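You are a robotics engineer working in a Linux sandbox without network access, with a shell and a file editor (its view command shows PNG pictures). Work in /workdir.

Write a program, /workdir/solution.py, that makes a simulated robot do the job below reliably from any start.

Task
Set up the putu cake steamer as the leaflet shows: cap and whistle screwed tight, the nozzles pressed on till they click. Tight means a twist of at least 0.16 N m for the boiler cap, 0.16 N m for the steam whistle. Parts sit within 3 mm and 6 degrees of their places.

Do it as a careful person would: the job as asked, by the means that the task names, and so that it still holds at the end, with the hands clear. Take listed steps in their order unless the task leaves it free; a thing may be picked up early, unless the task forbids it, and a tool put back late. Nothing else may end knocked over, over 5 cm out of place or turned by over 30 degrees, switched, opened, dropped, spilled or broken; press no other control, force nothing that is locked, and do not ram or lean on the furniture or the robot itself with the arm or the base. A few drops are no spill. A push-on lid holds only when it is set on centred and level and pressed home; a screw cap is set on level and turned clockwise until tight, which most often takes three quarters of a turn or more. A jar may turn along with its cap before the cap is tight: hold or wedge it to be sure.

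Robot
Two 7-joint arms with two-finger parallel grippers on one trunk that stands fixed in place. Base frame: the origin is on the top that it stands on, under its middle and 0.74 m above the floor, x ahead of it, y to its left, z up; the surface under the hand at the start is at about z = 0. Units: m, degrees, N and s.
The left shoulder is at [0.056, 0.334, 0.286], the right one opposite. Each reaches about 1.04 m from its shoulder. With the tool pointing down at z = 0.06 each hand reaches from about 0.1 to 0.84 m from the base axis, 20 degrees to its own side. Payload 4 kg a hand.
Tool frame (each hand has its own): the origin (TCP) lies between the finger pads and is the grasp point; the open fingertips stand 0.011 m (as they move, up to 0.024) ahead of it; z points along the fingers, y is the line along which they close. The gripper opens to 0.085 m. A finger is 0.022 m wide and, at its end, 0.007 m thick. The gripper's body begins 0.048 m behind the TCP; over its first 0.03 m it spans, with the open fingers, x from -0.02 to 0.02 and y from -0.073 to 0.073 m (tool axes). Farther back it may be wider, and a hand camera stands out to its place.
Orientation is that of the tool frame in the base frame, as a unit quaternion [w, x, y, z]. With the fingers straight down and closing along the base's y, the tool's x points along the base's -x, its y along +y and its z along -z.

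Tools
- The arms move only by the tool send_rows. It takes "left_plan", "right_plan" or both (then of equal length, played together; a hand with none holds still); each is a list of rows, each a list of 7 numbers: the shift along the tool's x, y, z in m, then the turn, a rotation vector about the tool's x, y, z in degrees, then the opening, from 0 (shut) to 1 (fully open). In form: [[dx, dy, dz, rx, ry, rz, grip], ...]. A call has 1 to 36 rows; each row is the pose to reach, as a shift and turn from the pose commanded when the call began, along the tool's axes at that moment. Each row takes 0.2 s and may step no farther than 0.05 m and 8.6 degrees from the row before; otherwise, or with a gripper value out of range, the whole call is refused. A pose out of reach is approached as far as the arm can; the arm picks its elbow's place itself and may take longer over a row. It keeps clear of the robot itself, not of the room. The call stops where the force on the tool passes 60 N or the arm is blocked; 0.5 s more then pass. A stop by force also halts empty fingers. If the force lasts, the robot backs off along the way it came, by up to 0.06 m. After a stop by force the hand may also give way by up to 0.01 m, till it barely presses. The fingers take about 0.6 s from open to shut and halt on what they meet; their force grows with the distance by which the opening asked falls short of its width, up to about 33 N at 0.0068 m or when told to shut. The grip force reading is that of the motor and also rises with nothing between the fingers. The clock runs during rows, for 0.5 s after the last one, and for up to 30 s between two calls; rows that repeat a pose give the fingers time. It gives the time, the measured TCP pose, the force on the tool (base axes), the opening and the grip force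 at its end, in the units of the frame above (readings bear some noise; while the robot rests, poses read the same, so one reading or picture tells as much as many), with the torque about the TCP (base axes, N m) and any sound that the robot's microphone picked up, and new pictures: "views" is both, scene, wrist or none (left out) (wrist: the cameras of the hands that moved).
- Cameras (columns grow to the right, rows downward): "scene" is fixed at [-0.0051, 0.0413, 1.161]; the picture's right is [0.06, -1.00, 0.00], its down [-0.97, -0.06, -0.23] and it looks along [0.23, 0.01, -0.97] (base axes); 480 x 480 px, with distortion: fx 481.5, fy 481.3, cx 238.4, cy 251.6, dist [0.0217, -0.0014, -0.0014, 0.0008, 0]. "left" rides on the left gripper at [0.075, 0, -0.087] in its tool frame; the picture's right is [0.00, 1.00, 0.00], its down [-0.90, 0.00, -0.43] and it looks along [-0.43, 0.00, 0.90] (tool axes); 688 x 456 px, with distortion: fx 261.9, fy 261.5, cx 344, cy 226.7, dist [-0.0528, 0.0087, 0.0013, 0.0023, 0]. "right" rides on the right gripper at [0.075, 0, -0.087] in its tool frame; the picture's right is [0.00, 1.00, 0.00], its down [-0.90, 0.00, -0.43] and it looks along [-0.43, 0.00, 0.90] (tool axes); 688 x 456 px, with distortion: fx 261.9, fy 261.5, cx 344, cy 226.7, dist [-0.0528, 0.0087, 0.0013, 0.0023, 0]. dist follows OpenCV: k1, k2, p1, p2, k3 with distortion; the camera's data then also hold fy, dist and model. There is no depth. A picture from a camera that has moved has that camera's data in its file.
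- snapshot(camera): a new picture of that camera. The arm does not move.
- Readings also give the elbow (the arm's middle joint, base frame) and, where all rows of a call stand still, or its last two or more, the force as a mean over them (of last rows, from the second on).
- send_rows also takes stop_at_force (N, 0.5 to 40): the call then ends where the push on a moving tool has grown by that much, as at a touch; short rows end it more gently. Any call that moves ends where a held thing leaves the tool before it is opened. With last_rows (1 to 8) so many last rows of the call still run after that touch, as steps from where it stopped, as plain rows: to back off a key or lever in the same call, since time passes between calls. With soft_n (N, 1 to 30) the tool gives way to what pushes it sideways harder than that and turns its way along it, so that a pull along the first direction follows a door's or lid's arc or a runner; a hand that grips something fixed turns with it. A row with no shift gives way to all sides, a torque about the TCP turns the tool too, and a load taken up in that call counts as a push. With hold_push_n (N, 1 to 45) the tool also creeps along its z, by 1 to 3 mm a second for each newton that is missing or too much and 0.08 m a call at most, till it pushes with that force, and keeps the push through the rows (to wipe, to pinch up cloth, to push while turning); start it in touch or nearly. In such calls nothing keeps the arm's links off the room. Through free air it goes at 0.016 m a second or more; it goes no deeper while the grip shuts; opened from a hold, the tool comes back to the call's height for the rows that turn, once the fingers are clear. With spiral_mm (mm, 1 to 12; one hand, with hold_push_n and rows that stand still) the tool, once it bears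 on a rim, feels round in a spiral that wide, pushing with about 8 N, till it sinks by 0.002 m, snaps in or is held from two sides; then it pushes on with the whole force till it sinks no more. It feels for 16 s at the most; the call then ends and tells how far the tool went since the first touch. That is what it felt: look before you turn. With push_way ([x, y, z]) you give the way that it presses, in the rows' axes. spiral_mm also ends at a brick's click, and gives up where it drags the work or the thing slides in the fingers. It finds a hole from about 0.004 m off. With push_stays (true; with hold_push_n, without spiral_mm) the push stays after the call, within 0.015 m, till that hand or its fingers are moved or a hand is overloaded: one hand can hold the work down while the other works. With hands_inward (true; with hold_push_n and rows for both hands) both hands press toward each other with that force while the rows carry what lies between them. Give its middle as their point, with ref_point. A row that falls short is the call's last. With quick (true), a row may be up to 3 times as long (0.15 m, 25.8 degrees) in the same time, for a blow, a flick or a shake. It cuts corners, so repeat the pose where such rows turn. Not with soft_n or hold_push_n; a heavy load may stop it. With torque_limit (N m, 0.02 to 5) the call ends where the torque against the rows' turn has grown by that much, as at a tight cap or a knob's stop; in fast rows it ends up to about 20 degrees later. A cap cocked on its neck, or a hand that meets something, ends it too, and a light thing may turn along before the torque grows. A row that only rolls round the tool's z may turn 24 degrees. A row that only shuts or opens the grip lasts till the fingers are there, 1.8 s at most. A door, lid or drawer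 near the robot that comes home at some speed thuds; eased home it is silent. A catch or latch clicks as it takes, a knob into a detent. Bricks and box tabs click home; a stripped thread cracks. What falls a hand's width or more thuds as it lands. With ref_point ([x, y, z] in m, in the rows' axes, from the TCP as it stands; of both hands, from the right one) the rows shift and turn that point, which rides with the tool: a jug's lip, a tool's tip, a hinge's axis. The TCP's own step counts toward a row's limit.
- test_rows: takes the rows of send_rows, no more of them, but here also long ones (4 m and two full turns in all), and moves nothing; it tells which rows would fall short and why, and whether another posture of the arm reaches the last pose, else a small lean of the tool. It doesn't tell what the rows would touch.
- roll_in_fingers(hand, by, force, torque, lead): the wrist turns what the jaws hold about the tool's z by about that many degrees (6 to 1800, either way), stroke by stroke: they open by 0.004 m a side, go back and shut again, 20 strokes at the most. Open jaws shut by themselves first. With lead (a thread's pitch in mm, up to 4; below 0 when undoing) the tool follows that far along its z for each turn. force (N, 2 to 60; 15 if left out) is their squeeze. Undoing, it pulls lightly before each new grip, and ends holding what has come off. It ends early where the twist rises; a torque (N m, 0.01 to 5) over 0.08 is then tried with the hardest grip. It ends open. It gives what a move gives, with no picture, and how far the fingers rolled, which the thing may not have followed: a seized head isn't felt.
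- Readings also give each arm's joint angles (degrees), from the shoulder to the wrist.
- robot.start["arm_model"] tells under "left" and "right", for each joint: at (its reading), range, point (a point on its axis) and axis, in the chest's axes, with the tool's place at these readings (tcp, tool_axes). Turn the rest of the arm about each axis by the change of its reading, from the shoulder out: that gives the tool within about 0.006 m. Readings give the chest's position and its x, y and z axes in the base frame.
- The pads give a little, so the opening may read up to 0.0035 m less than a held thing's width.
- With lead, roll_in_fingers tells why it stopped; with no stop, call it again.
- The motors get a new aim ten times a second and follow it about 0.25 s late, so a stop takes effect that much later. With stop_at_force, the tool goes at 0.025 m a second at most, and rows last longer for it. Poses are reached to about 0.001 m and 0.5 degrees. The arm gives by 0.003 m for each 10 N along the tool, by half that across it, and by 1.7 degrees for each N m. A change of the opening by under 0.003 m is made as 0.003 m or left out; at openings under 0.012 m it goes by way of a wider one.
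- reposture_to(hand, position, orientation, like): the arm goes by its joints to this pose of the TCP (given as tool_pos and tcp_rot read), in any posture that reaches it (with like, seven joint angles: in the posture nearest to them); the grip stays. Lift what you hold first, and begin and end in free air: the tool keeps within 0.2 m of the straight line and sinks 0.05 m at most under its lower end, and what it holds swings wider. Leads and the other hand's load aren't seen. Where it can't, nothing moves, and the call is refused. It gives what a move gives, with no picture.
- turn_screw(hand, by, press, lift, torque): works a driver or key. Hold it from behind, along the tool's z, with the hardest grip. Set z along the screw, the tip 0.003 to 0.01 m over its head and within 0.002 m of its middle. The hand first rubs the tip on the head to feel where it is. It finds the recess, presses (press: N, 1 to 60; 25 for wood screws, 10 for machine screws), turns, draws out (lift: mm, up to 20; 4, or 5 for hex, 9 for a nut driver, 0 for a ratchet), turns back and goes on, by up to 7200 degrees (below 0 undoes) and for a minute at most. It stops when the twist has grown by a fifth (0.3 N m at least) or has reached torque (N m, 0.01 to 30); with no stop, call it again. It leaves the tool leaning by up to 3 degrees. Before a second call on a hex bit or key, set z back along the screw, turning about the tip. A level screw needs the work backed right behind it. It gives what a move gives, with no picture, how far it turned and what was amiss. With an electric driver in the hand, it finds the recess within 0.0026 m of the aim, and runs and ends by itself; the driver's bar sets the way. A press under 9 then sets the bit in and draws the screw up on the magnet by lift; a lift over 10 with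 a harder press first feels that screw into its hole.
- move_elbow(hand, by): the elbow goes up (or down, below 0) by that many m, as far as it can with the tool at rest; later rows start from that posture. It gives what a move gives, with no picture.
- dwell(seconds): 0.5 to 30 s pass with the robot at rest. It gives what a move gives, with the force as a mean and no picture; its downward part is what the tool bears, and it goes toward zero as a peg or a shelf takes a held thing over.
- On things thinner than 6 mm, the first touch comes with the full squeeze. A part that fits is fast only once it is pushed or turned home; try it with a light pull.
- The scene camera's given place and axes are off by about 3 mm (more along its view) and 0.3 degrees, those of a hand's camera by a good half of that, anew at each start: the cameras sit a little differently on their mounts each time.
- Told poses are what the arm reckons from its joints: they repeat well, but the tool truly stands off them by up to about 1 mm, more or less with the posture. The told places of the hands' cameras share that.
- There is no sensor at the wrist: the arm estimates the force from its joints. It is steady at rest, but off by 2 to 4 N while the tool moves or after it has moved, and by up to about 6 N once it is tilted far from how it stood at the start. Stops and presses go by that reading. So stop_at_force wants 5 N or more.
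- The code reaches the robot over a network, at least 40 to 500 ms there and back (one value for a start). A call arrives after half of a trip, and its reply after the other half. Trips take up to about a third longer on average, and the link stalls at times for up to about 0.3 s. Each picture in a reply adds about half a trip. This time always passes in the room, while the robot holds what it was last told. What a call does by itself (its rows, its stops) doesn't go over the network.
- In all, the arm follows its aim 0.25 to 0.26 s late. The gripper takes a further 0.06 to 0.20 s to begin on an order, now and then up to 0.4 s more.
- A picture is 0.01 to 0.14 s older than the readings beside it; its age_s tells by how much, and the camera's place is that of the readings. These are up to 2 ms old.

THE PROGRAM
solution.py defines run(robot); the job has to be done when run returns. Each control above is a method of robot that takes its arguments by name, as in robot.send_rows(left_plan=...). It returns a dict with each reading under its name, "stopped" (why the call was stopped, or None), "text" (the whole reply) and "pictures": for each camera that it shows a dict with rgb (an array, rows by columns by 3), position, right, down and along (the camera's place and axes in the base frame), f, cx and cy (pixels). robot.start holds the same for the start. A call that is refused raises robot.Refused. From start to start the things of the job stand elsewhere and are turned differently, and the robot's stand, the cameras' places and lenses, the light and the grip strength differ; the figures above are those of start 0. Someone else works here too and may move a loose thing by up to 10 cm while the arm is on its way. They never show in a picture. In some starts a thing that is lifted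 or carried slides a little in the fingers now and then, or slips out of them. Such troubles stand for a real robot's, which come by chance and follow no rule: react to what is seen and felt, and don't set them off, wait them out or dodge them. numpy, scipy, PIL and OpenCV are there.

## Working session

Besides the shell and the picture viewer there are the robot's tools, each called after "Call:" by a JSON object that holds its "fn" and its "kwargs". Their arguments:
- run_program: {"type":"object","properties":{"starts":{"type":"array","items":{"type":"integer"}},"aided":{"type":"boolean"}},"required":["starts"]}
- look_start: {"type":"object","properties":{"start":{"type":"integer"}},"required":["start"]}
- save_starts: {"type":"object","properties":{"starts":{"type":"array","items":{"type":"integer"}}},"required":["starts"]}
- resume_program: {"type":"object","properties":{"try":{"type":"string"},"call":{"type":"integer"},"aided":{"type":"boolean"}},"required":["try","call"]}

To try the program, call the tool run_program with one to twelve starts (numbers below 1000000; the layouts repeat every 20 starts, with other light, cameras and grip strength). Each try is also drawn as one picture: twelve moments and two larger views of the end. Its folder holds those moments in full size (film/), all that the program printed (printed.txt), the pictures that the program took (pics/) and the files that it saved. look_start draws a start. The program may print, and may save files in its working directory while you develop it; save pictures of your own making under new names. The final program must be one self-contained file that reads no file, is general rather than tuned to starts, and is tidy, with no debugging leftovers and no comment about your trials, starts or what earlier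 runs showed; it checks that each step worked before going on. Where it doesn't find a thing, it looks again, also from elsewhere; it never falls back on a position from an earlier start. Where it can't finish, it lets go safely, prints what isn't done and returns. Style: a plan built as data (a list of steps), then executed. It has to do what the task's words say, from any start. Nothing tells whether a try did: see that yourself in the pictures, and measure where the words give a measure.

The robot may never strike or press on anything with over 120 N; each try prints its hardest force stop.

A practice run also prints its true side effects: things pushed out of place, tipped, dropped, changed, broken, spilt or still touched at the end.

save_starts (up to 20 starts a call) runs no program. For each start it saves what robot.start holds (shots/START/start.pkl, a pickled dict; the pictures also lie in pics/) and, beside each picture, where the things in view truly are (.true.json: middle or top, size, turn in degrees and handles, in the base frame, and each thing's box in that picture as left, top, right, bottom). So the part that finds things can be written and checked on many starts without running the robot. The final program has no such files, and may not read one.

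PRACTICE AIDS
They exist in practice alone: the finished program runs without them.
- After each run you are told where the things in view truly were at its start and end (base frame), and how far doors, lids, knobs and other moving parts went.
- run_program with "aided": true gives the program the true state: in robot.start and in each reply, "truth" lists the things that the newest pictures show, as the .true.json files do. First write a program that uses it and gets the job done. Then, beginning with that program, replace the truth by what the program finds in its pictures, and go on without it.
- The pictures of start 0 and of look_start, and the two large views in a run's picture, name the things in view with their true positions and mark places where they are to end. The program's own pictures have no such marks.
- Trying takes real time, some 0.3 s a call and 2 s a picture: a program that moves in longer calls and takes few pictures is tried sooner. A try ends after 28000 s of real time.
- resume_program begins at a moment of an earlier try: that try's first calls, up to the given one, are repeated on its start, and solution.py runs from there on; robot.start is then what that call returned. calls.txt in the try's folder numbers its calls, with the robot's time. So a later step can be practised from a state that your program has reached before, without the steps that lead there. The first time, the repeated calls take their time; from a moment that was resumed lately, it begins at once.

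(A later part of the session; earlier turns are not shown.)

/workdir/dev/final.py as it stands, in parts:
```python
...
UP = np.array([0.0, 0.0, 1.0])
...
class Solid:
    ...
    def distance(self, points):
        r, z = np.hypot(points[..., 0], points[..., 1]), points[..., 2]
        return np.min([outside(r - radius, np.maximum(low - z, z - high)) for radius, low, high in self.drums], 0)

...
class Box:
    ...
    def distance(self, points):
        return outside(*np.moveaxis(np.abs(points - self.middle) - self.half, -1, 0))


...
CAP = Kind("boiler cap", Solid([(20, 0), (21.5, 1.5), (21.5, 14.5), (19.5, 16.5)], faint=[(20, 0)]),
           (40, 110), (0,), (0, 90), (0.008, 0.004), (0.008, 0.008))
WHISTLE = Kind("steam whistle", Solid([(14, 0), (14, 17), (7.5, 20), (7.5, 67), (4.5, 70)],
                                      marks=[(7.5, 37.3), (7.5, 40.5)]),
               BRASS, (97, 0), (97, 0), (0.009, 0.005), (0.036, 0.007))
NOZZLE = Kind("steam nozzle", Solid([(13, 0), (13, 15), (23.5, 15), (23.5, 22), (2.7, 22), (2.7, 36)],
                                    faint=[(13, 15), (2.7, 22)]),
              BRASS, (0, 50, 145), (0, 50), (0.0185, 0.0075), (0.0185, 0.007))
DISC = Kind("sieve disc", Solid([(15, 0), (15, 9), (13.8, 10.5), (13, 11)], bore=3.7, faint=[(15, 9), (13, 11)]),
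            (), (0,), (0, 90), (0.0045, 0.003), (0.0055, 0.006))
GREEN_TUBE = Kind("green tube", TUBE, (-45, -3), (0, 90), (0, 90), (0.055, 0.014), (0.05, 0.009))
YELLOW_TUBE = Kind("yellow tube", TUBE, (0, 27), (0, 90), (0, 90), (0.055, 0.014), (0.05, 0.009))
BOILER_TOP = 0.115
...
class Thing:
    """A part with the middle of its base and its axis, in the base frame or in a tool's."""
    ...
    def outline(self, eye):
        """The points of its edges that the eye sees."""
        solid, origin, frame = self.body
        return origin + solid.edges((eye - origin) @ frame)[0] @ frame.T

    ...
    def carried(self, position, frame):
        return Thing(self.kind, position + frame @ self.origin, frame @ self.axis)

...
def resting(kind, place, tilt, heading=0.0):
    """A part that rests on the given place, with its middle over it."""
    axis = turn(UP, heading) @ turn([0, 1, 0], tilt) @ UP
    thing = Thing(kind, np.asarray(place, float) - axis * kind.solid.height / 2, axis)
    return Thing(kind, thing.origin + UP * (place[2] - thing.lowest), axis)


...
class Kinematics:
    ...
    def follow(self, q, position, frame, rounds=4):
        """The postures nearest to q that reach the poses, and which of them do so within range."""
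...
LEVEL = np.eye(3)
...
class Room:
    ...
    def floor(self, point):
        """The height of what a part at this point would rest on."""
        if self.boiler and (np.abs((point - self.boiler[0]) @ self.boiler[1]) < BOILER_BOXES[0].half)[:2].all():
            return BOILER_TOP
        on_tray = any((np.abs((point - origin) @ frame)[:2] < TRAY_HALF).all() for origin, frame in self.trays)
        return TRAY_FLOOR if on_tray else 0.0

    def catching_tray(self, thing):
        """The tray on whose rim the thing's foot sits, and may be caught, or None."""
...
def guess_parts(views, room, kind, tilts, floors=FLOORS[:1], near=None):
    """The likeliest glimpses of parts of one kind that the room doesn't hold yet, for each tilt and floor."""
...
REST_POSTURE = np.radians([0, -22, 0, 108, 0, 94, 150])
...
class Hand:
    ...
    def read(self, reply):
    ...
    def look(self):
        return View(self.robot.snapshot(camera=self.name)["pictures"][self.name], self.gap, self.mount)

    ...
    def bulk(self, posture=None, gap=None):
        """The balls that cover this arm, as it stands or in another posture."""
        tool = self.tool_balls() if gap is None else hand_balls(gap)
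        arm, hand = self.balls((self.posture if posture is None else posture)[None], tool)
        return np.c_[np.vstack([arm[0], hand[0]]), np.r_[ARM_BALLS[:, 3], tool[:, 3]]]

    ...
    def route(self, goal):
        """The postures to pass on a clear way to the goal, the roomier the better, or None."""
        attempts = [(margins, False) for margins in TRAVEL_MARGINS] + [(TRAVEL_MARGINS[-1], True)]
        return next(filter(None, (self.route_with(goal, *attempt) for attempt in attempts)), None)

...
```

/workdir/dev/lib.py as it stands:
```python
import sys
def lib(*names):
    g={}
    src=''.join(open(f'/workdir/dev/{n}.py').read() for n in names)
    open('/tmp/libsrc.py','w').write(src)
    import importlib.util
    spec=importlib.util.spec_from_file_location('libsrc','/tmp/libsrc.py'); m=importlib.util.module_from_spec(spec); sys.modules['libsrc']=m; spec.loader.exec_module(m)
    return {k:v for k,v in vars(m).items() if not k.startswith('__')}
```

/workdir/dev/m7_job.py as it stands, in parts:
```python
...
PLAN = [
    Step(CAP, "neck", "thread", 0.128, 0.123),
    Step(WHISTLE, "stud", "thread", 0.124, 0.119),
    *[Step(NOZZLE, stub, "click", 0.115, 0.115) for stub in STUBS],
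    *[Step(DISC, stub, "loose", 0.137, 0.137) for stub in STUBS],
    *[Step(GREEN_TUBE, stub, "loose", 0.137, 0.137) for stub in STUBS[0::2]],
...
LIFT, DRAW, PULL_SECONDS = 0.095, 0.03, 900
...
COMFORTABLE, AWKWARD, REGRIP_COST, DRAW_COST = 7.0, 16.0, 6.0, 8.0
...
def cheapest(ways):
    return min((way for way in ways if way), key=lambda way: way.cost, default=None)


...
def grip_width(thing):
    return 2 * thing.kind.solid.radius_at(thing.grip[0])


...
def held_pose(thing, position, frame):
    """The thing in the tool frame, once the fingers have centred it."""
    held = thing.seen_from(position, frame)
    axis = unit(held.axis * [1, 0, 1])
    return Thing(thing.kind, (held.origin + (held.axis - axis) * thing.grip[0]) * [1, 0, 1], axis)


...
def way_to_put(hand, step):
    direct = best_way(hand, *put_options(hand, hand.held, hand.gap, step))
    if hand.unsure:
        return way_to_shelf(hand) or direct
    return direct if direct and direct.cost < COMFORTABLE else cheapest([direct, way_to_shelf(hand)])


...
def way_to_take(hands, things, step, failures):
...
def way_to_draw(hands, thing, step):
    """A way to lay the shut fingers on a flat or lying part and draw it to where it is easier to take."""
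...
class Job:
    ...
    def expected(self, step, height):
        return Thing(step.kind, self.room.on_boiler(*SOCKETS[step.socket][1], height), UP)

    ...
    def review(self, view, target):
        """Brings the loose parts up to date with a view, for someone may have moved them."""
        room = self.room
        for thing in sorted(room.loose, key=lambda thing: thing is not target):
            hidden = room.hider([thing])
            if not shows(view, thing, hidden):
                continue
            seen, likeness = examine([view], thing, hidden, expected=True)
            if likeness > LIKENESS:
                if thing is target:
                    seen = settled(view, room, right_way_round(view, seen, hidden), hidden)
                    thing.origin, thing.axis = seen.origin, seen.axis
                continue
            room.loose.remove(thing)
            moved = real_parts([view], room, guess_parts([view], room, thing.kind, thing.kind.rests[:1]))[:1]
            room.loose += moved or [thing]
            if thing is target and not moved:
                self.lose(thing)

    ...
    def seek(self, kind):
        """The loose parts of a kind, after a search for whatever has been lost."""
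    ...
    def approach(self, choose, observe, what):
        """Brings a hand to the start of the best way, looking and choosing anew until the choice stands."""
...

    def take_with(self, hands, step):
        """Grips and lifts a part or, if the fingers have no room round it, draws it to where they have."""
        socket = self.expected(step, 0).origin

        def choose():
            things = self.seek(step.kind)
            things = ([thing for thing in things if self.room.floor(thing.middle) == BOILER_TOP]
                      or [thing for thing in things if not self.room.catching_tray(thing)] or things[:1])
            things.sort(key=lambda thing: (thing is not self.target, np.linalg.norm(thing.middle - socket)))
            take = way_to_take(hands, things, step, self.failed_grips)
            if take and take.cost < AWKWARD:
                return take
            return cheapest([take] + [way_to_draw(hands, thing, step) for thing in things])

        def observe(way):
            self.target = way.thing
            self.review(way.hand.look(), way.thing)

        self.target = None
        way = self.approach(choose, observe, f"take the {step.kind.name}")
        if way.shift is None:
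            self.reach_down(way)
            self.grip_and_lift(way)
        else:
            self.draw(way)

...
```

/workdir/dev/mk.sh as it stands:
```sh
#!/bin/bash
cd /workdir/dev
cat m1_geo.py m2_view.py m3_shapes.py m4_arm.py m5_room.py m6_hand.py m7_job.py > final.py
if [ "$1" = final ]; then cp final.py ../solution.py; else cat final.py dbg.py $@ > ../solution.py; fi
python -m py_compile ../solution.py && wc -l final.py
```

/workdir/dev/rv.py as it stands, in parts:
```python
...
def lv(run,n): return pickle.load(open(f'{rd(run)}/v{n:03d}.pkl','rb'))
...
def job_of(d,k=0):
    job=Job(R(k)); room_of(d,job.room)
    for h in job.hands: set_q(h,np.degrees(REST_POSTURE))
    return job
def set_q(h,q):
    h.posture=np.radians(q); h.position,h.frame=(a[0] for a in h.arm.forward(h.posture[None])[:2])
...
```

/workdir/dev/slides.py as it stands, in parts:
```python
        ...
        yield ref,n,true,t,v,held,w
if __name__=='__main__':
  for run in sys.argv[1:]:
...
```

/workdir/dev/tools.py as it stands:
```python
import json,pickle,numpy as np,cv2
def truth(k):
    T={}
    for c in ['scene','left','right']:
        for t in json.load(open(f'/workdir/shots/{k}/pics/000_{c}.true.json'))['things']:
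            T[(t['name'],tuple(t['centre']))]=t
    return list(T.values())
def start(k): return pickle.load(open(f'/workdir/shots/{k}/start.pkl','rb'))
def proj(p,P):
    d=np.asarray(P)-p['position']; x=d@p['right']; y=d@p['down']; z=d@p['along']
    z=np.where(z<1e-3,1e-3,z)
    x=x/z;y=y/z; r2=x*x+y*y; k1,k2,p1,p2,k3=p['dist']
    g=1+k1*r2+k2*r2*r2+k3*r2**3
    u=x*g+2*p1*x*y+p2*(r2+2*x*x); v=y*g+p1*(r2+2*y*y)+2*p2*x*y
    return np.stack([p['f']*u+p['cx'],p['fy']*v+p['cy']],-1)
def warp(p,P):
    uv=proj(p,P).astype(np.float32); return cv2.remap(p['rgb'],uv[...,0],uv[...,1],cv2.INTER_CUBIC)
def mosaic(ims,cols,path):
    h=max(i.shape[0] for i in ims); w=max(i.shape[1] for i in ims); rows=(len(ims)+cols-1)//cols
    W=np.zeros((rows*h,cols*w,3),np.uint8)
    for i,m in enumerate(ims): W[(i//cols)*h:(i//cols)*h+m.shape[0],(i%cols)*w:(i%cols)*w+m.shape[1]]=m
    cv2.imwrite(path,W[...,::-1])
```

```bash
cd /workdir/runs; sed -n '640,935p' 027_start26/log.txt | grep -E " way |no way|DRAW|FAIL|FIND|hold_push|check|UNSURE" | sed -E 's/cpu [0-9.]+//; s/steam //g; s/TRUE//; s/ q \[.*//' | cut -c1-190
```

```text
1124.3 #418 way left cost 16.1 yaw -106 lean 57 [0.3706, 0.3131, 0.0309]  nozzle o=[375.6, 331.7, 33.3] a=[-0.032, -0.584, -0.811]  err=[1.0, 0.2, -1.3] tilt=145 yaw=105.0 
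1124.3 #418 way left cost 23.7 yaw 180 lean 0 [0.375, 0.3209, 0.0649]  nozzle o=[375.6, 331.7, 33.3] a=[-0.032, -0.584, -0.811]  err=[1.0, 0.2, -1.3] tilt=145 yaw=105.0 
1150.7 #424 way left cost 10.4 yaw -91 lean -38 [0.3636, -0.0665, 0.1445] shelf   
1159.1 #427 REFUSED reposture_to it found no way there; nothing moved
1159.1 #427 REFUSED reposture_to it found no way there; nothing moved
1169.5 #434 way left cost 9.1 yaw -91 lean -38 [0.363, -0.0666, 0.1443] shelf   
1182.1 #439 way right cost 5.9 yaw -91 lean 24 [0.3627, -0.0804, 0.152]  nozzle o=[363.1, -65.9, 124.6] a=[-0.019, -0.766, 0.643]  err=[2.7, -1.7, 0.2] tilt=50 yaw=-130.0 
1193.3 #443 way right cost 4.7 yaw -110 lean 23 [0.3636, -0.0789, 0.1521]  nozzle o=[362.8, -63.8, 125.0] a=[-0.123, -0.756, 0.643]  err=[0.5, 0.6, 0.5] tilt=50 yaw=-130.0 
1206.7 #448 way right cost 1.6 yaw -50 lean -26 [0.2633, 0.0028, 0.1434]    
1213.3 #451 FAIL put the nozzle slipped out of the fingers
1230.0 #461 FIND nozzle ('nozzle o=[265.8, 110.5, 30.8] a=[0.166, -0.538, -0.827]', 146, ' err=[0.8, 0.8, -0.1] tilt=145 yaw=-55.0') 
1230.0 #461 no way 0.5
1230.0 #461 way right cost 76.8 yaw -90 lean 0 [0.2689, 0.1006, 0.0621]  nozzle o=[265.8, 110.5, 30.8] a=[0.166, -0.538, -0.827]  err=[0.8, 0.8, -0.1] tilt=145 yaw=-55.0 
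1247.7 #465 no way 0.6
1247.7 #465 way right cost 75.9 yaw -90 lean 0 [0.2677, 0.1004, 0.0629]  nozzle o=[264.7, 110.6, 31.5] a=[0.161, -0.55, -0.819]  err=[-0.4, 0.7, 0.8] tilt=145 yaw=-55.0 
1261.5 #468     send r {'hold_push_n': 5} [0.2891, 0.0791, 0.0579] F [0.2, -0.5, 2.0] g 0.0
1263.2 #469 DRAW [0.0212, -0.0212, 0.0]
1263.2 #469 no way 0.4
1263.2 #469 way right cost 74.2 yaw -90 lean 0 [0.2889, 0.0792, 0.0629]  nozzle o=[285.9, 89.4, 31.5] a=[0.161, -0.55, -0.819]  err=[5.8, -10.6, 0.8] tilt=145 yaw=-63.0 
1268.5 #471 way right cost 1.6 yaw -90 lean 0 [0.2853, 0.0908, 0.0325]  nozzle o=[285.1, 90.8, 0.2] a=[0.009, 0.003, 1.0]  err=[2.3, 0.8, 2.2] tilt=145 yaw=-63.0 
1273.4 #475 way right cost 1.6 yaw -90 lean 0 [0.2851, 0.0899, 0.0323]  nozzle o=[285.1, 89.9, 0.0] a=[0.0, 0.0, 1.0]  err=[2.1, -0.1, 2.0] tilt=145 yaw=-63.0 
1285.7 #480 FAIL take the fingers missed the nozzle
1298.5 #488 FIND nozzle ('nozzle o=[295.9, 90.4, 30.9] a=[-0.564, 0.018, -0.825]', 146, ' err=[0.7, 0.8, 0.1] tilt=145 yaw=-62.0') 
1298.5 #488 no way 0.1
1298.5 #488 way right cost 32.8 yaw -90 lean 0 [0.2854, 0.0908, 0.0622]  nozzle o=[295.9, 90.4, 30.9] a=[-0.564, 0.018, -0.825]  err=[0.7, 0.8, 0.1] tilt=145 yaw=-62.0 
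1314.3 #492 no way 0.1
1314.3 #492 way right cost 74.7 yaw -90 lean 0 [0.2845, 0.0902, 0.063]  nozzle o=[295.1, 90.2, 31.5] a=[-0.574, -0.0, -0.819]  err=[-0.2, 0.2, 0.8] tilt=145 yaw=-62.0 
1325.1 #495     send r {'hold_push_n': 5} [0.3065, 0.0697, 0.0509] F [1.0, 0.8, 3.6] g 0.0
1326.9 #496 DRAW [0.0212, -0.0212, 0.0]
1326.9 #496 no way 0.1
1326.9 #496 way right cost 73.7 yaw -90 lean 0 [0.3057, 0.069, 0.063]  nozzle o=[316.3, 69.0, 31.5] a=[-0.574, -0.0, -0.819]  err=[22.0, -15.0, 0.8] tilt=145 yaw=-53.0 
1329.2 #498 way left cost 3.0 yaw -120 lean -28 [0.2873, 0.0836, 0.0336]  nozzle o=[286.7, 82.4, 0.1] a=[0.0, 0.007, 1.0]  err=[2.7, -1.4, 2.1] tilt=145 yaw=-53.0 
1350.0 #510 FIND nozzle ('nozzle o=[293.6, 77.7, 30.7] a=[-0.465, 0.332, -0.82]', 145, ' err=[1.2, -0.4, -0.1] tilt=145 yaw=-53.0') 
1350.0 #510 no way 0.3
1350.0 #510 way right cost 30.5 yaw -90 lean 0 [0.285, 0.0838, 0.0621]  nozzle o=[293.6, 77.7, 30.7] a=[-0.465, 0.332, -0.82]  err=[1.2, -0.4, -0.1] tilt=145 yaw=-53.0 
1369.8 #514 no way 0.3
1369.8 #514 way right cost 28.6 yaw -90 lean 0 [0.284, 0.0837, 0.0629]  nozzle o=[292.6, 77.6, 31.5] a=[-0.469, 0.33, -0.819]  err=[0.2, -0.4, 0.8] tilt=145 yaw=-53.0 
1382.4 #517     send r {'hold_push_n': 5} [0.3042, 0.106, 0.0614] F [-1.2, -1.3, 3.3] g 0.0
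1384.1 #518 DRAW [0.0212, 0.0212, 0.0]
1384.1 #518 way right cost 20.2 yaw -22 lean -33 [0.3017, 0.1037, 0.0315]  nozzle o=[313.8, 98.8, 31.5] a=[-0.469, 0.33, -0.819]  err=[5.4, 14.8, 0.8] tilt=145 yaw=-67.0 
1384.1 #518 way right cost 28.1 yaw -90 lean 0 [0.3052, 0.1049, 0.0629]  nozzle o=[313.8, 98.8, 31.5] a=[-0.469, 0.33, -0.819]  err=[5.4, 14.8, 0.8] tilt=145 yaw=-67.0 
1409.5 #531 FIND nozzle ('nozzle o=[311.0, 87.1, 30.8] a=[-0.546, 0.166, -0.821]', 145, ' err=[1.1, 0.1, 0.0] tilt=145 yaw=-67.0') 
1409.5 #531 no way 0.1
1409.5 #531 way right cost 74.9 yaw -90 lean 0 [0.3008, 0.0901, 0.0622]  nozzle o=[311.0, 87.1, 30.8] a=[-0.546, 0.166, -0.821]  err=[1.1, 0.1, 0.0] tilt=145 yaw=-67.0 
1429.4 #536 no way 0.1
1429.4 #536 way right cost 74.0 yaw -90 lean 0 [0.2996, 0.0897, 0.0629]  nozzle o=[309.8, 86.7, 31.5] a=[-0.551, 0.159, -0.819]  err=[-0.1, -0.4, 0.8] tilt=145 yaw=-67.0 
1440.5 #539     send r {'hold_push_n': 5} [0.3214, 0.0692, 0.0653] F [-1.8, 0.4, 6.1] g 0.0
1442.3 #540 DRAW [0.0212, -0.0212, 0.0]
1442.3 #540 no way 0.1
1442.3 #540 way right cost 31.7 yaw -90 lean 0 [0.3208, 0.0685, 0.0629]  nozzle o=[331.0, 65.5, 31.5] a=[-0.551, 0.159, -0.819]  err=[22.1, -2.6, 0.8] tilt=145 yaw=-33.0 
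1458.7 #550 FIND nozzle ('nozzle o=[301.6, 61.0, 30.5] a=[-0.076, 0.561, -0.824]', 146, ' err=[1.2, 0.1, -0.3] tilt=145 yaw=-33.0') 
1458.7 #550 way left cost 14.9 yaw 84 lean 57 [0.303, 0.08, 0.0279]  nozzle o=[301.6, 61.0, 30.5] a=[-0.076, 0.561, -0.824]  err=[1.2, 0.1, -0.3] tilt=145 yaw=-33.0 
1479.3 #555 way left cost 13.4 yaw 84 lean 57 [0.303, 0.0804, 0.029]  nozzle o=[301.3, 61.4, 31.5] a=[-0.07, 0.569, -0.819]  err=[1.1, 0.6, 0.8] tilt=145 yaw=-33.0 
1495.2 #562 FAIL take the nozzle slipped out of the fingers
1517.5 #573 FIND nozzle ('nozzle o=[260.1, 327.0, 33.5] a=[-0.415, 0.401, -0.817]', 145, ' err=[1.6, 0.2, -1.2] tilt=145 yaw=34.0') 
1517.5 #573 no way 1.2
1517.5 #573 way left cost 98.6 yaw -30 lean 15 [0.2486, 0.3366, 0.067]  nozzle o=[260.1, 327.0, 33.5] a=[-0.415, 0.401, -0.817]  err=[1.6, 0.2, -1.2] tilt=145 yaw=34.0 
1537.8 #576 no way 1.2
1537.8 #576 way left cost 97.8 yaw -30 lean 15 [0.2488, 0.3369, 0.069]  nozzle o=[260.4, 327.5, 35.5] a=[-0.42, 0.391, -0.819]  err=[1.9, 0.5, 0.8] tilt=145 yaw=34.0 
1558.8 #579     send l {'hold_push_n': 5} [0.2489, 0.3069, 0.0496] F [-0.5, -1.2, -0.4] g 0.0
1560.5 #580 DRAW [-0.0, -0.03, 0.0]
1560.5 #580 no way 1.2
1560.5 #580 way left cost 95.2 yaw -30 lean 15 [0.2488, 0.3069, 0.069]  nozzle o=[260.4, 297.5, 35.5] a=[-0.42, 0.391, -0.819]  err=[-17.1, -11.5, 0.8] tilt=145 yaw=38.0 
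1573.8 #582 way left cost 2.7 yaw -30 lean 12 [0.2706, 0.3142, 0.037]  nozzle o=[272.2, 313.2, 4.0] a=[-0.002, 0.005, 1.0]  err=[2.2, -2.7, 2.0] tilt=145 yaw=38.0 
1578.2 #585 way left cost 2.2 yaw -30 lean 12 [0.2679, 0.3192, 0.037]  nozzle o=[269.5, 318.3, 4.0] a=[0.0, -0.0, 1.0]  err=[-0.5, 2.3, 2.0] tilt=145 yaw=38.0 
1590.2 #590 FAIL take the fingers missed the nozzle
1598.2 #597 FIND nozzle ('nozzle o=[262.7, 309.5, 34.0] a=[0.272, 0.467, -0.842]', 147, ' err=[0.5, -0.1, -1.1] tilt=145 yaw=41.0') 
1598.2 #597 way left cost 16.9 yaw 60 lean 48 [0.271, 0.3239, 0.0325]  nozzle o=[262.7, 309.5, 34.0] a=[0.272, 0.467, -0.842]  err=[0.5, -0.1, -1.1] tilt=145 yaw=41.0 
1598.2 #597 way left cost 25.4 yaw -30 lean 15 [0.2639, 0.3204, 0.0671]  nozzle o=[262.7, 309.5, 34.0] a=[0.272, 0.467, -0.842]  err=[0.5, -0.1, -1.1] tilt=145 yaw=41.0 
1619.0 #600 way left cost 15.6 yaw 59 lean 48 [0.271, 0.324, 0.0315]  nozzle o=[262.4, 309.6, 32.9] a=[0.28, 0.471, -0.837]  err=[0.4, 0.1, -2.1] tilt=145 yaw=41.0 
1632.0 #605 way left cost 11.6 yaw -91 lean -49 [0.3629, -0.0656, 0.1416] shelf   
```

```bash
cd /workdir/dev; cat fake2.py; sed -n 60,120p m4_arm.py; cd ../runs; for k in 22 24 29 33 36; do echo "== $k"; grep -E "INJECT|FIND|DRAW" 027_start$k/log.txt | sed -E 's/cpu [0-9.]+//; s/steam //g; s/TRUE//; s/ a=\[[^]]*\]//' | cut -c1-130 | uniq | head -18; done
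```

```text
from rv import *
import sys
lean=lambda f: round(float(np.degrees(np.arctan2(f[2,0],-f[2,2]))))
def simulate(run):
    k=int(run.split('start')[1]); job=job_of(lv(run,6),k); room=job.room; out=[]; t0=time.process_time()
    for step in PLAN:
        for n in range(4):
            things=[t for t in room.loose if t.kind is step.kind]
            if not things: out.append(f'{step.kind.name[-4:]}:absent'); break
            things=[t for t in things if room.floor(t.middle)==BOILER_TOP] or [t for t in things if not room.catching_tray(t)] or things[:1]
            things.sort(key=lambda t:np.linalg.norm(t.middle-job.expected(step,0).origin))
            w=way_to_take(job.hands,things,step,[]); c0=w and w.cost
            if not (w and w.cost<AWKWARD): w=cheapest([w]+[way_to_draw(job.hands,t,step) for t in things])
            if w is None: out.append(f'{step.kind.name[-4:]}:NONE{[np.round(t.middle[:2],2).tolist() for t in things]}'); room.loose.remove(things[0]); break
            h=w.hand; set_q(h.other,np.degrees(REST_POSTURE)); h.gap=w.gap
            r1=h.route(w.posture); h.posture=w.posture; h.frame=w.frame
            if w.shift is not None:
                out.append(f'DRAW({c0 and round(c0)}->{w.cost:.0f},{lean(w.frame)},{(w.shift[:2]*1000).round().tolist()})'); w.thing.origin=w.thing.origin+w.shift; continue
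            caught='C' if room.catching_tray(w.thing) else ''
            room.loose.remove(w.thing); h.held=held_pose(w.thing,w.position,w.frame); h.gap=grip_width(w.thing)
            p=way_to_put(h,step); r2=h.route(p.posture); h.posture=p.posture; h.frame=p.frame; held=h.held; h.held=None
            out.append(f"{step.kind.name[-2:]}:{h.name[0]}{w.cost:.0f}/{lean(w.frame)}"+caught+(f">{lean(p.frame)}" if lean(p.frame)!=lean(w.frame) else '')+('S' if p.to_shelf else '')+('' if r1 else '!R1')+('' if r2 else '!R2'))
            h.posture=h.arm.follow(p.posture[None],p.position[None]+UP*LIFT,p.frame[None],8)[0][0]
            if not p.to_shelf: break
            room.loose.append(held.carried(p.position,p.frame))
        room.stacks[step.socket].append((step.kind,step.seat))
        if step.fastening=='thread':
            w=way_to_turn(job.hands,job.expected(step,step.seat),step.socket)
            if w is None: out.append('turn:NONE')
            else: w.hand.posture=w.posture; w.hand.frame=w.frame
    print(run,f'{time.process_time()-t0:.0f}s',' '.join(out),flush=True)
for r in sys.argv[1:]: simulate(r)
            step = axis_turns(axis, angle)
            shift = shift + np.einsum("nij,nj->ni", frame, point - step @ point)
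            frame = frame @ step
            frames.append(frame)
            shifts.append(shift)
        frames, shifts = np.stack(frames, 1), np.stack(shifts, 1)
        link = ARM_BALLS[:, 0].astype(int)
        rest = np.array([*self.points[0, :2], self.points[1, 2]]) + ARM_BALLS[:, [0, 2, 1]] * [0, 1, 1]
        return (frame @ self.tcp + shift, frame @ self.tool,
                np.einsum("nkij,kj->nki", frames[:, :7], self.points) + shifts[:, :7],
                np.einsum("nkij,kj->nki", frames[:, :7], self.axes),
                np.einsum("nkij,kj->nki", frames[:, link], rest) + shifts[:, link])

    def follow(self, q, position, frame, rounds=4):
        """The postures nearest to q that reach the poses, and which of them do so within range."""
        q = q.copy()
        for _ in range(rounds):
            at, axes, points, joint_axes, _ = self.forward(q)
            miss = np.hstack([position - at, Rotation.from_matrix(frame @ axes.transpose(0, 2, 1)).as_rotvec()])
            jac = np.concatenate([np.cross(joint_axes, at[:, None] - points), joint_axes], 2)
            step = (jac @ np.linalg.solve(jac.transpose(0, 2, 1) @ jac + 1e-5 * np.eye(6), miss[..., None]))[..., 0]
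            q += step / np.maximum(1, np.abs(step).max(1, keepdims=True) / 0.3)
        return q, (np.linalg.norm(miss[:, :3], axis=1) < 0.002) & self.in_range(q)

    def in_range(self, q):
        spare = np.radians([6, 6, 6, 2.5, 6, 4, 6])
        within = ((q > self.limits[0] + spare) & (q < self.limits[1] - spare)).all(1)
        return within & (q[:, 3] > 0.35) & (np.abs(q[:, 5]) > 0.3)

    def awkwardness(self, q):
        """A cost that grows as the elbow swings out and as joints near the ends of their ranges."""
        to_end = np.minimum(q - self.limits[0], self.limits[1] - q)
        return 0.6 * q[:, 2] ** 2 + 3 * np.exp(-to_end / np.radians([8, 8, 8, 3, 8, 4, 8])).sum(1)

    def postures(self, positions, frames):
        """Elbow-up postures that reach the poses, and the index of the pose that each one reaches."""
        which = np.repeat(np.arange(len(positions)), len(ELBOW_SWINGS))
        reach = positions[which] - frames[which, :, 2] * self.wrist_to_tcp - self.shoulder
        bend = np.clip(((reach ** 2).sum(1) - self.upper ** 2 - self.fore ** 2) / (2 * self.upper * self.fore), -1, 1)
        q4, q3 = np.arccos(bend), np.tile(np.radians(ELBOW_SWINGS), len(positions))
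        ahead, aside = self.fore * np.sin(q4) * np.cos(q3), self.fore * np.sin(q4) * np.sin(q3)
        out = np.sqrt(np.maximum((reach[:, :2] ** 2).sum(1) - aside ** 2, 1e-6))
        q2 = np.arctan2(out, reach[:, 2]) - np.arctan2(ahead, self.upper + self.fore * bend)
        q1 = np.arctan2(reach[:, 1], reach[:, 0]) - np.arctan2(aside, out)
        forearm = Rotation.from_euler("ZYZ", np.c_[q1, q2, q3]).as_matrix() @ axis_turns([0, 1, 0], q4)
        w = forearm.transpose(0, 2, 1) @ frames[which] @ self.tool.T
        q5, q6 = np.arctan2(w[:, 1, 2], w[:, 0, 2]), np.arccos(np.clip(w[:, 2, 2], -1, 1))
        q7 = np.arctan2(w[:, 2, 1], -w[:, 2, 0])
        q = np.vstack([np.c_[q1, q2, q3, q4, q5, q6, q7], np.c_[q1, q2, q3, q4, q5 + np.pi, -q6, q7 + np.pi]])
        q, which = wrap(q * self.sense), np.tile(which, 2)
        near = (np.abs(q[:, 4]) < np.radians(110)) & self.in_range(q * 0.98)
        if not near.any():
            return q[near], which[near]
        q, good = self.follow(q[near], positions[which[near]], frames[which[near]], 3)
        return q[good], which[near][good]


def ball_distance(points, balls):
    flat = points.reshape(-1, 3)
    return (spatial.distance.cdist(flat, balls[:, :3]) - balls[:, 3]).min(1).reshape(points.shape[:-1])

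== 22
 214.5 #63 INJECT carry whistle [0.5676, 0.3099, 0.3838]
 229.6 #74 FIND whistle ('whistle o=[242.0, 511.6, 14.9]', 95, ' err=[-1.3, -2.1, -0.4] tilt=97 yaw=39.0') 
 254.4 #83 INJECT carry whistle [0.3999, 0.4169, 0.1715]
 267.1 #94 FIND whistle ('whistle o=[415.1, 459.4, 21.5]', 99, ' err=[-1.4, -1.1, -4.3] tilt=105 yaw=171.0') 
 305.0 #107 INJECT carry whistle [0.4375, -0.0787, 0.3112]
 332.2 #121 FIND whistle ('whistle o=[541.6, 29.5, 15.7]', 97, ' err=[-0.3, -0.8, -0.3] tilt=97 yaw=16.0') 
 567.4 #200 INJECT lift nozzle [0.4097, 0.2638, 0.1314]
 579.8 #211 FIND nozzle ('nozzle o=[410.4, 248.4, 2.9]', 1, ' err=[-1.4, -0.5, -1.1] tilt=0 yaw=30.0') 
 644.0 #242 INJECT carry nozzle [0.3632, 0.2525, 0.2152]
 655.9 #253 FIND nozzle ('nozzle o=[361.9, 242.9, 2.6]', 1, ' err=[-0.9, -0.8, -1.4] tilt=0 yaw=-95.0') 
 755.5 #304 INJECT lift sieve disc [0.3455, -0.2421, 0.126]
 767.3 #315 FIND sieve disc ('sieve disc o=[345.7, -229.8, 4.2]', 0, ' err=[-0.3, -0.8, -0.3] tilt=0 yaw=116.0') 
== 24
  54.0 #20 INJECT lift boiler cap [0.338, 0.348, 0.1256]
  64.6 #31 FIND boiler cap ('boiler cap o=[337.3, 346.4, 3.3]', 1, ' err=[-0.8, 0.5, -0.5] tilt=0 yaw=-21.0') 
 272.2 #95 INJECT carry whistle [0.288, -0.051, 0.3174]
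 293.4 #107 FIND whistle ('whistle o=[296.3, -88.2, 130.1]', 95, ' err=[-0.8, 0.3, -0.1] tilt=97 yaw=96.0') 
 501.1 #168 INJECT lift nozzle [0.3814, 0.1649, 0.1319]
 513.3 #179 FIND nozzle ('nozzle o=[406.8, 176.6, 12.3]', 51, ' err=[0.1, -0.4, -1.4] tilt=50 yaw=-166.0') 
 582.7 #210 INJECT carry nozzle [0.2917, 0.186, 0.168]
 595.0 #221 FIND nozzle ('nozzle o=[294.1, 185.8, 2.8]', 1, ' err=[-0.7, 0.9, -1.2] tilt=0 yaw=-148.0') 
 656.8 #251 INJECT lift nozzle [0.2399, 0.3398, 0.131]
 676.2 #263 FIND nozzle ('nozzle o=[123.5, 374.2, 9.6]', 50, ' err=[1.2, 0.1, 0.0] tilt=50 yaw=-166.0') 
 758.5 #302 FIND nozzle ('nozzle o=[123.9, 373.0, 8.6]', 51, ' err=[1.6, -0.6, -1.2] tilt=50 yaw=-166.0') 
 800.4 #319 FIND nozzle ('nozzle o=[123.7, 372.7, 9.1]', 51, ' err=[1.4, -0.6, -0.7] tilt=50 yaw=-166.0') 
 840.4 #336 FIND nozzle ('nozzle o=[123.9, 373.5, 8.7]', 51, ' err=[1.6, -0.2, -0.9] tilt=50 yaw=-166.0') 
 881.0 #353 FIND nozzle ('nozzle o=[123.8, 373.1, 8.8]', 51, ' err=[1.4, -0.4, -0.9] tilt=50 yaw=-166.0') 
 921.7 #370 FIND nozzle ('nozzle o=[123.6, 373.1, 8.5]', 51, ' err=[1.4, -0.4, -1.2] tilt=50 yaw=-166.0') 
== 29
  58.2 #21 INJECT carry boiler cap [0.3953, 0.4547, 0.1747]
  70.2 #32 FIND boiler cap ('boiler cap o=[396.5, 454.5, 3.7]', 0, ' err=[-0.4, -2.5, -0.0] tilt=0 yaw=-158.0') 
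  94.2 #43 INJECT carry boiler cap [0.4486, 0.183, 0.2552]
 107.0 #54 FIND boiler cap ('boiler cap o=[439.4, 186.2, 7.3]', 22, ' err=[-0.6, -2.1, 7.0] tilt=180 yaw=14.0') 
 138.3 #66 INJECT carry boiler cap [0.3682, 0.1379, 0.2653]
 151.5 #77 FIND boiler cap ('boiler cap o=[462.7, 142.4, -0.1]', 0, ' err=[-0.4, -1.7, 0.2] tilt=0 yaw=-149.0') 
 662.9 #219 INJECT carry nozzle [0.2592, 0.168, 0.2227]
 677.5 #230 FIND nozzle ('nozzle o=[256.2, 169.0, 113.5]', 1, ' err=[-0.5, -0.3, -1.5] tilt=0 yaw=176.0') 
 736.2 #259 INJECT lift nozzle [0.2831, 0.3799, 0.1325]
 751.7 #270 FIND nozzle ('nozzle o=[270.7, 400.2, 13.2]', 52, ' err=[-0.0, -1.9, -0.6] tilt=50 yaw=-142.0') 
 861.3 #321 INJECT lift sieve disc [0.321, -0.1184, 0.1261]
 877.5 #332 FIND sieve disc ('sieve disc o=[318.4, -118.2, 4.0]', 1, ' err=[-0.5, -0.2, -0.5] tilt=0 yaw=173.0') 
1041.1 #424 FIND sieve disc ('sieve disc o=[226.3, -152.0, 3.9]', 0, ' err=[-0.6, -0.0, -0.6] tilt=0 yaw=31.0') 
== 33
 412.0 #123 FIND nozzle ('nozzle o=[376.1, 316.5, 2.6]', 1, ' err=[-0.1, -0.5, -1.4] tilt=0 yaw=-94.0') 
 501.4 #171 INJECT carry nozzle [0.373, 0.2051, 0.2949]
 513.0 #182 FIND nozzle ('nozzle o=[377.7, 204.6, 114.5]', 2, ' err=[0.4, 0.1, -0.5] tilt=0 yaw=-11.0') 
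 711.5 #290 INJECT lift sieve disc [0.2438, -0.3441, 0.1265]
 722.8 #301 FIND sieve disc ('sieve disc o=[242.7, -341.6, 3.0]', 1, ' err=[-1.2, 0.4, -1.5] tilt=0 yaw=92.0') 
 742.7 #310 INJECT carry sieve disc [0.3925, -0.4517, 0.2602]
 752.8 #321 FIND sieve disc ('sieve disc o=[393.1, -452.5, -0.4]', 0, ' err=[-0.9, 1.5, -0.9] tilt=0 yaw=59.0') 
 823.9 #363 INJECT carry green tube [0.3599, 0.1328, 0.3429]
 868.1 #387 FIND green tube ('green tube o=[414.5, 46.5, 134.0]', 91, ' err=[-0.2, 0.2, -1.3] tilt=91 yaw=92.0') 
1004.7 #467 INJECT carry yellow tube [0.3593, -0.0958, 0.2556]
1016.7 #478 FIND yellow tube ('yellow tube o=[358.3, -96.4, 4.6]', 0, ' err=[-0.5, 0.7, 0.1] tilt=0 yaw=123.0') 
1036.5 #486 INJECT lift yellow tube [0.3593, -0.0934, 0.1627]
1049.2 #497 FIND yellow tube ('yellow tube o=[358.3, -96.0, 4.9]', 0, ' err=[-0.6, 1.1, 0.4] tilt=0 yaw=114.0') 
== 36
  60.8 #19 INJECT lift boiler cap [0.26, 0.3985, 0.1219]
  76.1 #30 FIND boiler cap ('boiler cap o=[284.6, 428.2, -0.1]', 0, ' err=[0.5, -0.8, 0.2] tilt=0 yaw=108.0') 
 493.1 #143 INJECT lift nozzle [0.2699, 0.0652, 0.1314]
 514.7 #155 FIND nozzle ('nozzle o=[278.9, 68.3, 13.2]', 52, ' err=[-1.3, 0.3, -0.6] tilt=50 yaw=-93.0') 
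 543.2 #163 INJECT lift nozzle [0.2955, 0.0708, 0.1346]
 561.5 #174 FIND nozzle ('nozzle o=[272.6, 78.6, 12.5]', 52, ' err=[-0.4, -0.1, -1.4] tilt=50 yaw=-144.0') 
 722.1 #247 INJECT carry nozzle [0.3574, -0.072, 0.328]
 745.9 #261 FIND nozzle ('nozzle o=[353.6, -54.9, 9.2]', 54, ' err=[1.1, -1.1, -1.2] tilt=53 yaw=137.0') 
 830.5 #292 DRAW [0.0, 0.03, 0.0]
 868.3 #309 FIND nozzle ('nozzle o=[356.6, -28.5, 8.3]', 50, ' err=[1.0, -1.0, -1.1] tilt=51 yaw=156.0') 
1054.6 #406 FIND sieve disc ('sieve disc o=[282.0, -432.8, 4.3]', 0, ' err=[-1.0, 0.1, -0.2] tilt=0 yaw=-152.0') 
1076.5 #415 INJECT lift sieve disc [0.2819, -0.4323, 0.1261]
1091.5 #426 FIND sieve disc ('sieve disc o=[281.4, -433.7, 3.7]', 1, ' err=[-0.5, 0.3, -0.8] tilt=0 yaw=-156.0') 
1113.8 #435 INJECT carry sieve disc [0.3807, -0.3373, 0.1876]
1129.0 #446 FIND sieve disc ('sieve disc o=[399.8, -358.7, 4.0]', 0, ' err=[-1.2, -0.7, -0.5] tilt=0 yaw=-155.0') 
1165.3 #462 FIND sieve disc ('sieve disc o=[400.3, -357.9, 3.5]', 1, ' err=[-0.6, 0.1, -1.0] tilt=0 yaw=-155.0') 
1193.2 #478 FIND sieve disc ('sieve disc o=[400.2, -358.1, 3.6]', 0, ' err=[-0.7, -0.1, -0.9] tilt=0 yaw=-155.0') 
1233.0 #500 FIND sieve disc ('sieve disc o=[400.3, -358.0, 3.8]', 1, ' err=[-0.7, -0.0, -0.7] tilt=0 yaw=-155.0') 
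```

```bash
cd /workdir/dev; export OMP_NUM_THREADS=1; cat > cover.py <<'E'
"""Offline: drop one part at random in a surveyed room, and follow the planner with perfect execution."""
from rv import *
import sys
lean=lambda f: round(float(np.degrees(np.arctan2(f[2,0],-f[2,2]))))
RUNS={int(r.split('start')[1])%20:r for r in sorted(p.split('/')[-1] for p in glob.glob('/workdir/runs/02[2-7]_start*'))}
STATES=[(CAP,0),(CAP,180),(WHISTLE,97),(WHISTLE,97),(NOZZLE,0),(NOZZLE,50),(NOZZLE,50),(NOZZLE,145),(NOZZLE,145),(DISC,0),(DISC,0),(DISC,180),(GREEN_TUBE,90),(YELLOW_TUBE,90),(YELLOW_TUBE,0)]
def case(seed):
    rng=np.random.default_rng(seed); k=int(rng.choice(list(RUNS))); job=job_of(lv(RUNS[k],6),k); room=job.room
    kind,tilt=STATES[rng.integers(len(STATES))]
    steps=[s for s in PLAN if s.kind is kind]; step=steps[rng.integers(len(steps))]
    for s in PLAN[:PLAN.index(step)+1]:
        own=[t for t in room.loose if t.kind is s.kind]
        if own: src=own[rng.integers(len(own))]; room.loose.remove(src)
        else: src=Thing(kind,np.array([0.25,-0.3,0]),UP)
        if s is not step: room.stacks[s.socket].append((s.kind,s.home))
    goal=job.expected(step,0).origin
    for _ in range(1000):
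        u=0 if rng.random()<0.4 else rng.random()
        p=(src.origin*(1-u)+goal*u+rng.normal(0,0.03 if tilt==0 else 0.06,3))*[1,1,0]
        p[2]=room.floor(p); thing=resting(kind,p,tilt,rng.uniform(0,360))
        pts=np.vstack([thing.outline(thing.middle+d) for d in (UP,-UP,LEVEL[0],LEVEL[1])])
        cols=np.vstack([h.bulk()[:3] for h in job.hands])
        if p[0]<0.0 or room.distance(pts+UP*0.001).min()<0 or (np.linalg.norm(pts[:,None,:2]-cols[None,:,:2],axis=2).min()<0.047): continue
        if any(room.floor(q)!=p[2] for q in pts[::7]): continue
        break
    room.loose.append(thing)
    return job,step,thing,k
def simulate(seed):
    job,step,thing,k=case(seed); room=job.room; out=[]; t0=time.process_time(); ok=False
    head=f"{seed} L{k} {thing.kind.name[-6:]} t{thing.tilt:.0f} at {np.round(thing.middle,3).tolist()}"
    keep=[t for t in room.loose if t.kind is step.kind and t is not thing]
    job.seek=lambda kind:[t for t in room.loose if t.kind is kind and t not in keep]
    for n in range(8):
        w=job.way_to_get(job.hands,step)
        if w is None: out.append('NONE'); break
        h=w.hand; set_q(h.other,np.degrees(REST_POSTURE)); h.gap=w.gap
        r1=h.route(w.posture); h.posture=w.posture; h.frame=w.frame
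        if w.shift is not None:
            out.append(f'DRAW({w.cost:.0f})'+('' if r1 else '!R1')); w.thing.origin=w.thing.origin+w.shift; continue
        room.loose.remove(w.thing); h.held=held_pose(w.thing,w.position,w.frame); h.gap=grip_width(w.thing)
        p=way_to_put(h,step) if w.thing.kind is step.kind else way_aside(h,step,job.seek(step.kind))
        if p is None: out.append('NOPUT'); break
        r2=h.route(p.posture); h.posture=p.posture; h.frame=p.frame; held=h.held; h.held=None
        out.append(f"{'' if held.kind is step.kind else 'ASIDE'}{h.name[0]}{w.cost:.0f}/{lean(w.frame)}>{lean(p.frame)}"+('S' if p.to_shelf else '')+('' if r1 else '!R1')+('' if r2 else '!R2'))
        h.posture=h.arm.follow(p.posture[None],p.position[None]+UP*LIFT,p.frame[None],8)[0][0]
        if not p.to_shelf: ok=True; break
        room.loose.append(held.carried(p.position,p.frame))
    print('ok  ' if ok and '!' not in ''.join(out) else 'FAIL',head,f'{time.process_time()-t0:.0f}s',' '.join(out),flush=True)
if __name__=='__main__':
    for s in (range(int(sys.argv[1]),int(sys.argv[2])) if sys.argv[1]!='-' else map(int,sys.argv[2:])): simulate(s)
E
python - <<'E'
def sub(f,a,b,n=1):
    s=open(f).read(); assert s.count(a)==n,(f,a,s.count(a)); open(f,'w').write(s.replace(a,b))
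sub('m7_job.py','''    def take_with(self, hands, step):
        """Grips and lifts a part or, if the fingers have no room round it, draws it to where they have."""
        socket = self.expected(step, 0).origin

        def choose():
            things = self.seek(step.kind)
            things = ([thing for thing in things if self.room.floor(thing.middle) == BOILER_TOP]
                      or [thing for thing in things if not self.room.catching_tray(thing)] or things[:1])
            things.sort(key=lambda thing: (thing is not self.target, np.linalg.norm(thing.middle - socket)))
            take = way_to_take(hands, things, step, self.failed_grips)
            if take and take.cost < AWKWARD:
                return take
            return cheapest([take] + [way_to_draw(hands, thing, step) for thing in things])

        def observe(way):
            self.target = way.thing
            self.review(way.hand.look(), way.thing)

        self.target = None
        way = self.approach(choose, observe, f"take the {step.kind.name}")
''','''    def way_to_get(self, hands, step):
        """The best way to take a part for the step or, if the fingers have no room, to make room."""
        things, socket = self.seek(step.kind), self.expected(step, 0).origin
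        things = ([thing for thing in things if self.room.floor(thing.middle) == BOILER_TOP]
                  or [thing for thing in things if not self.room.catching_tray(thing)] or things[:1])
        things.sort(key=lambda thing: (thing is not self.target, np.linalg.norm(thing.middle - socket)))
        take = way_to_take(hands, things, step, self.failed_grips)
        if take and take.cost < AWKWARD:
            return take
        return cheapest([take] + [way_to_draw(hands, thing, step) for thing in things])

    def take_with(self, hands, step):
        """Grips and lifts a part or, if the fingers have no room round it, draws it to where they have."""
        def observe(way):
            self.target = way.thing
            self.review(way.hand.look(), way.thing)

        self.target = None
        way = self.approach(lambda: self.way_to_get(hands, step), observe, f"take the {step.kind.name}")
''')
sub('m7_job.py','guess_parts([view], room, thing.kind, thing.kind.rests[:1]))[:1]','guess_parts([view], room, thing.kind, thing.kind.rests))[:1]')
E
./mk.sh; (timeout 560 python cover.py 0 150 > /tmp/c0.txt 2>&1 & timeout 560 python cover.py 150 300 > /tmp/c1.txt 2>&1; wait); cat /tmp/c0.txt /tmp/c1.txt | cut -c1-4 | sort | uniq -c; grep -hv ^ok /tmp/c0.txt /tmp/c1.txt | cut -c1-170
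```

```text
2034 final.py
     11 FAIL
    208 ok  
FAIL 27 L2 e disc t0 at [0.327, 0.046, 0.121] 1s NONE
FAIL 43 L14 e disc t0 at [0.272, -0.021, 0.121] 1s NONE
FAIL 52 L0 e disc t0 at [0.277, -0.105, 0.006] 1s NONE
FAIL 73 L17 nozzle t145 at [0.221, 0.117, 0.021] 25s DRAW(83) DRAW(79) DRAW(78) DRAW(77) DRAW(78) DRAW(77) DRAW(78) DRAW(77)
FAIL 99 L0 nozzle t145 at [0.405, 0.148, 0.017] 67s DRAW(80) DRAW(78) DRAW(77) DRAW(76) DRAW(76) DRAW(76) DRAW(76) DRAW(76)
FAIL 135 L13 nozzle t145 at [0.089, 0.475, 0.017] 17s DRAW(120) DRAW(118) DRAW(115) DRAW(113) DRAW(110) DRAW(107) DRAW(105) DRAW(103)
FAIL 143 L19 nozzle t50 at [0.124, 0.378, 0.022] 1s NONE
FAIL 160 L3 nozzle t145 at [0.297, 0.193, 0.021] 71s DRAW(85) DRAW(84) DRAW(84) DRAW(84) DRAW(84) DRAW(84) DRAW(84) DRAW(84)
FAIL 161 L0 nozzle t145 at [0.353, 0.252, 0.021] 59s DRAW(88) DRAW(88) DRAW(87) DRAW(87) DRAW(87) DRAW(87) DRAW(87) DRAW(87)
FAIL 165 L9 nozzle t50 at [0.083, 0.207, 0.022] 11s l19/48>48S!R1!R2 l4/-16>34
FAIL 179 L0 w tube t90 at [0.381, -0.328, 0.025] 62s r12/0>0S DRAW(21) r13/-8>-8S DRAW(21) r13/-8>-8S DRAW(21) r13/-8>-8S DRAW(21)
```

```bash
cd /workdir/dev && ls && wc -l m*.py && cat mk.sh && ls ../runs | tail -20
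```

```text
bak
base.py
cover.py
data.py
dbg.py
ex1.py
ex10.py
ex11.py
ex2.py
ex3.py
ex3b.py
ex4.py
ex5.py
ex6.py
ex7.py
ex8.py
ex9.py
fake.py
fake2.py
final.py
inj.py
kin0.py
learn_boiler.py
learn_grip.py
lib.py
m1_geo.py
m2_view.py
m3_shapes.py
m4_arm.py
m5_room.py
m6_hand.py
m7_job.py
mk.sh
mkset.py
rv.py
slides.py
t_a.py
t_disc.py
t_face.py
t_find.py
t_pin.py
t_slide.py
t_slide2.py
tools.py
vh.py
x_.py
    87 m1_geo.py
   228 m2_view.py
   204 m3_shapes.py
   120 m4_arm.py
   370 m5_room.py
   276 m6_hand.py
   749 m7_job.py
    17 mkset.py
  2051 total
#!/bin/bash
cd /workdir/dev
cat m1_geo.py m2_view.py m3_shapes.py m4_arm.py m5_room.py m6_hand.py m7_job.py > final.py
if [ "$1" = final ]; then cp final.py ../solution.py; else cat final.py dbg.py $@ > ../solution.py; fi
python -m py_compile ../solution.py && wc -l final.py
024_start5
024_start7
025_start10
025_start12
025_start13
025_start5
025_start8
025_start9
026_start15
026_start16
026_start17
026_start18
026_start19
026_start20
027_start22
027_start24
027_start26
027_start29
027_start33
027_start36
```

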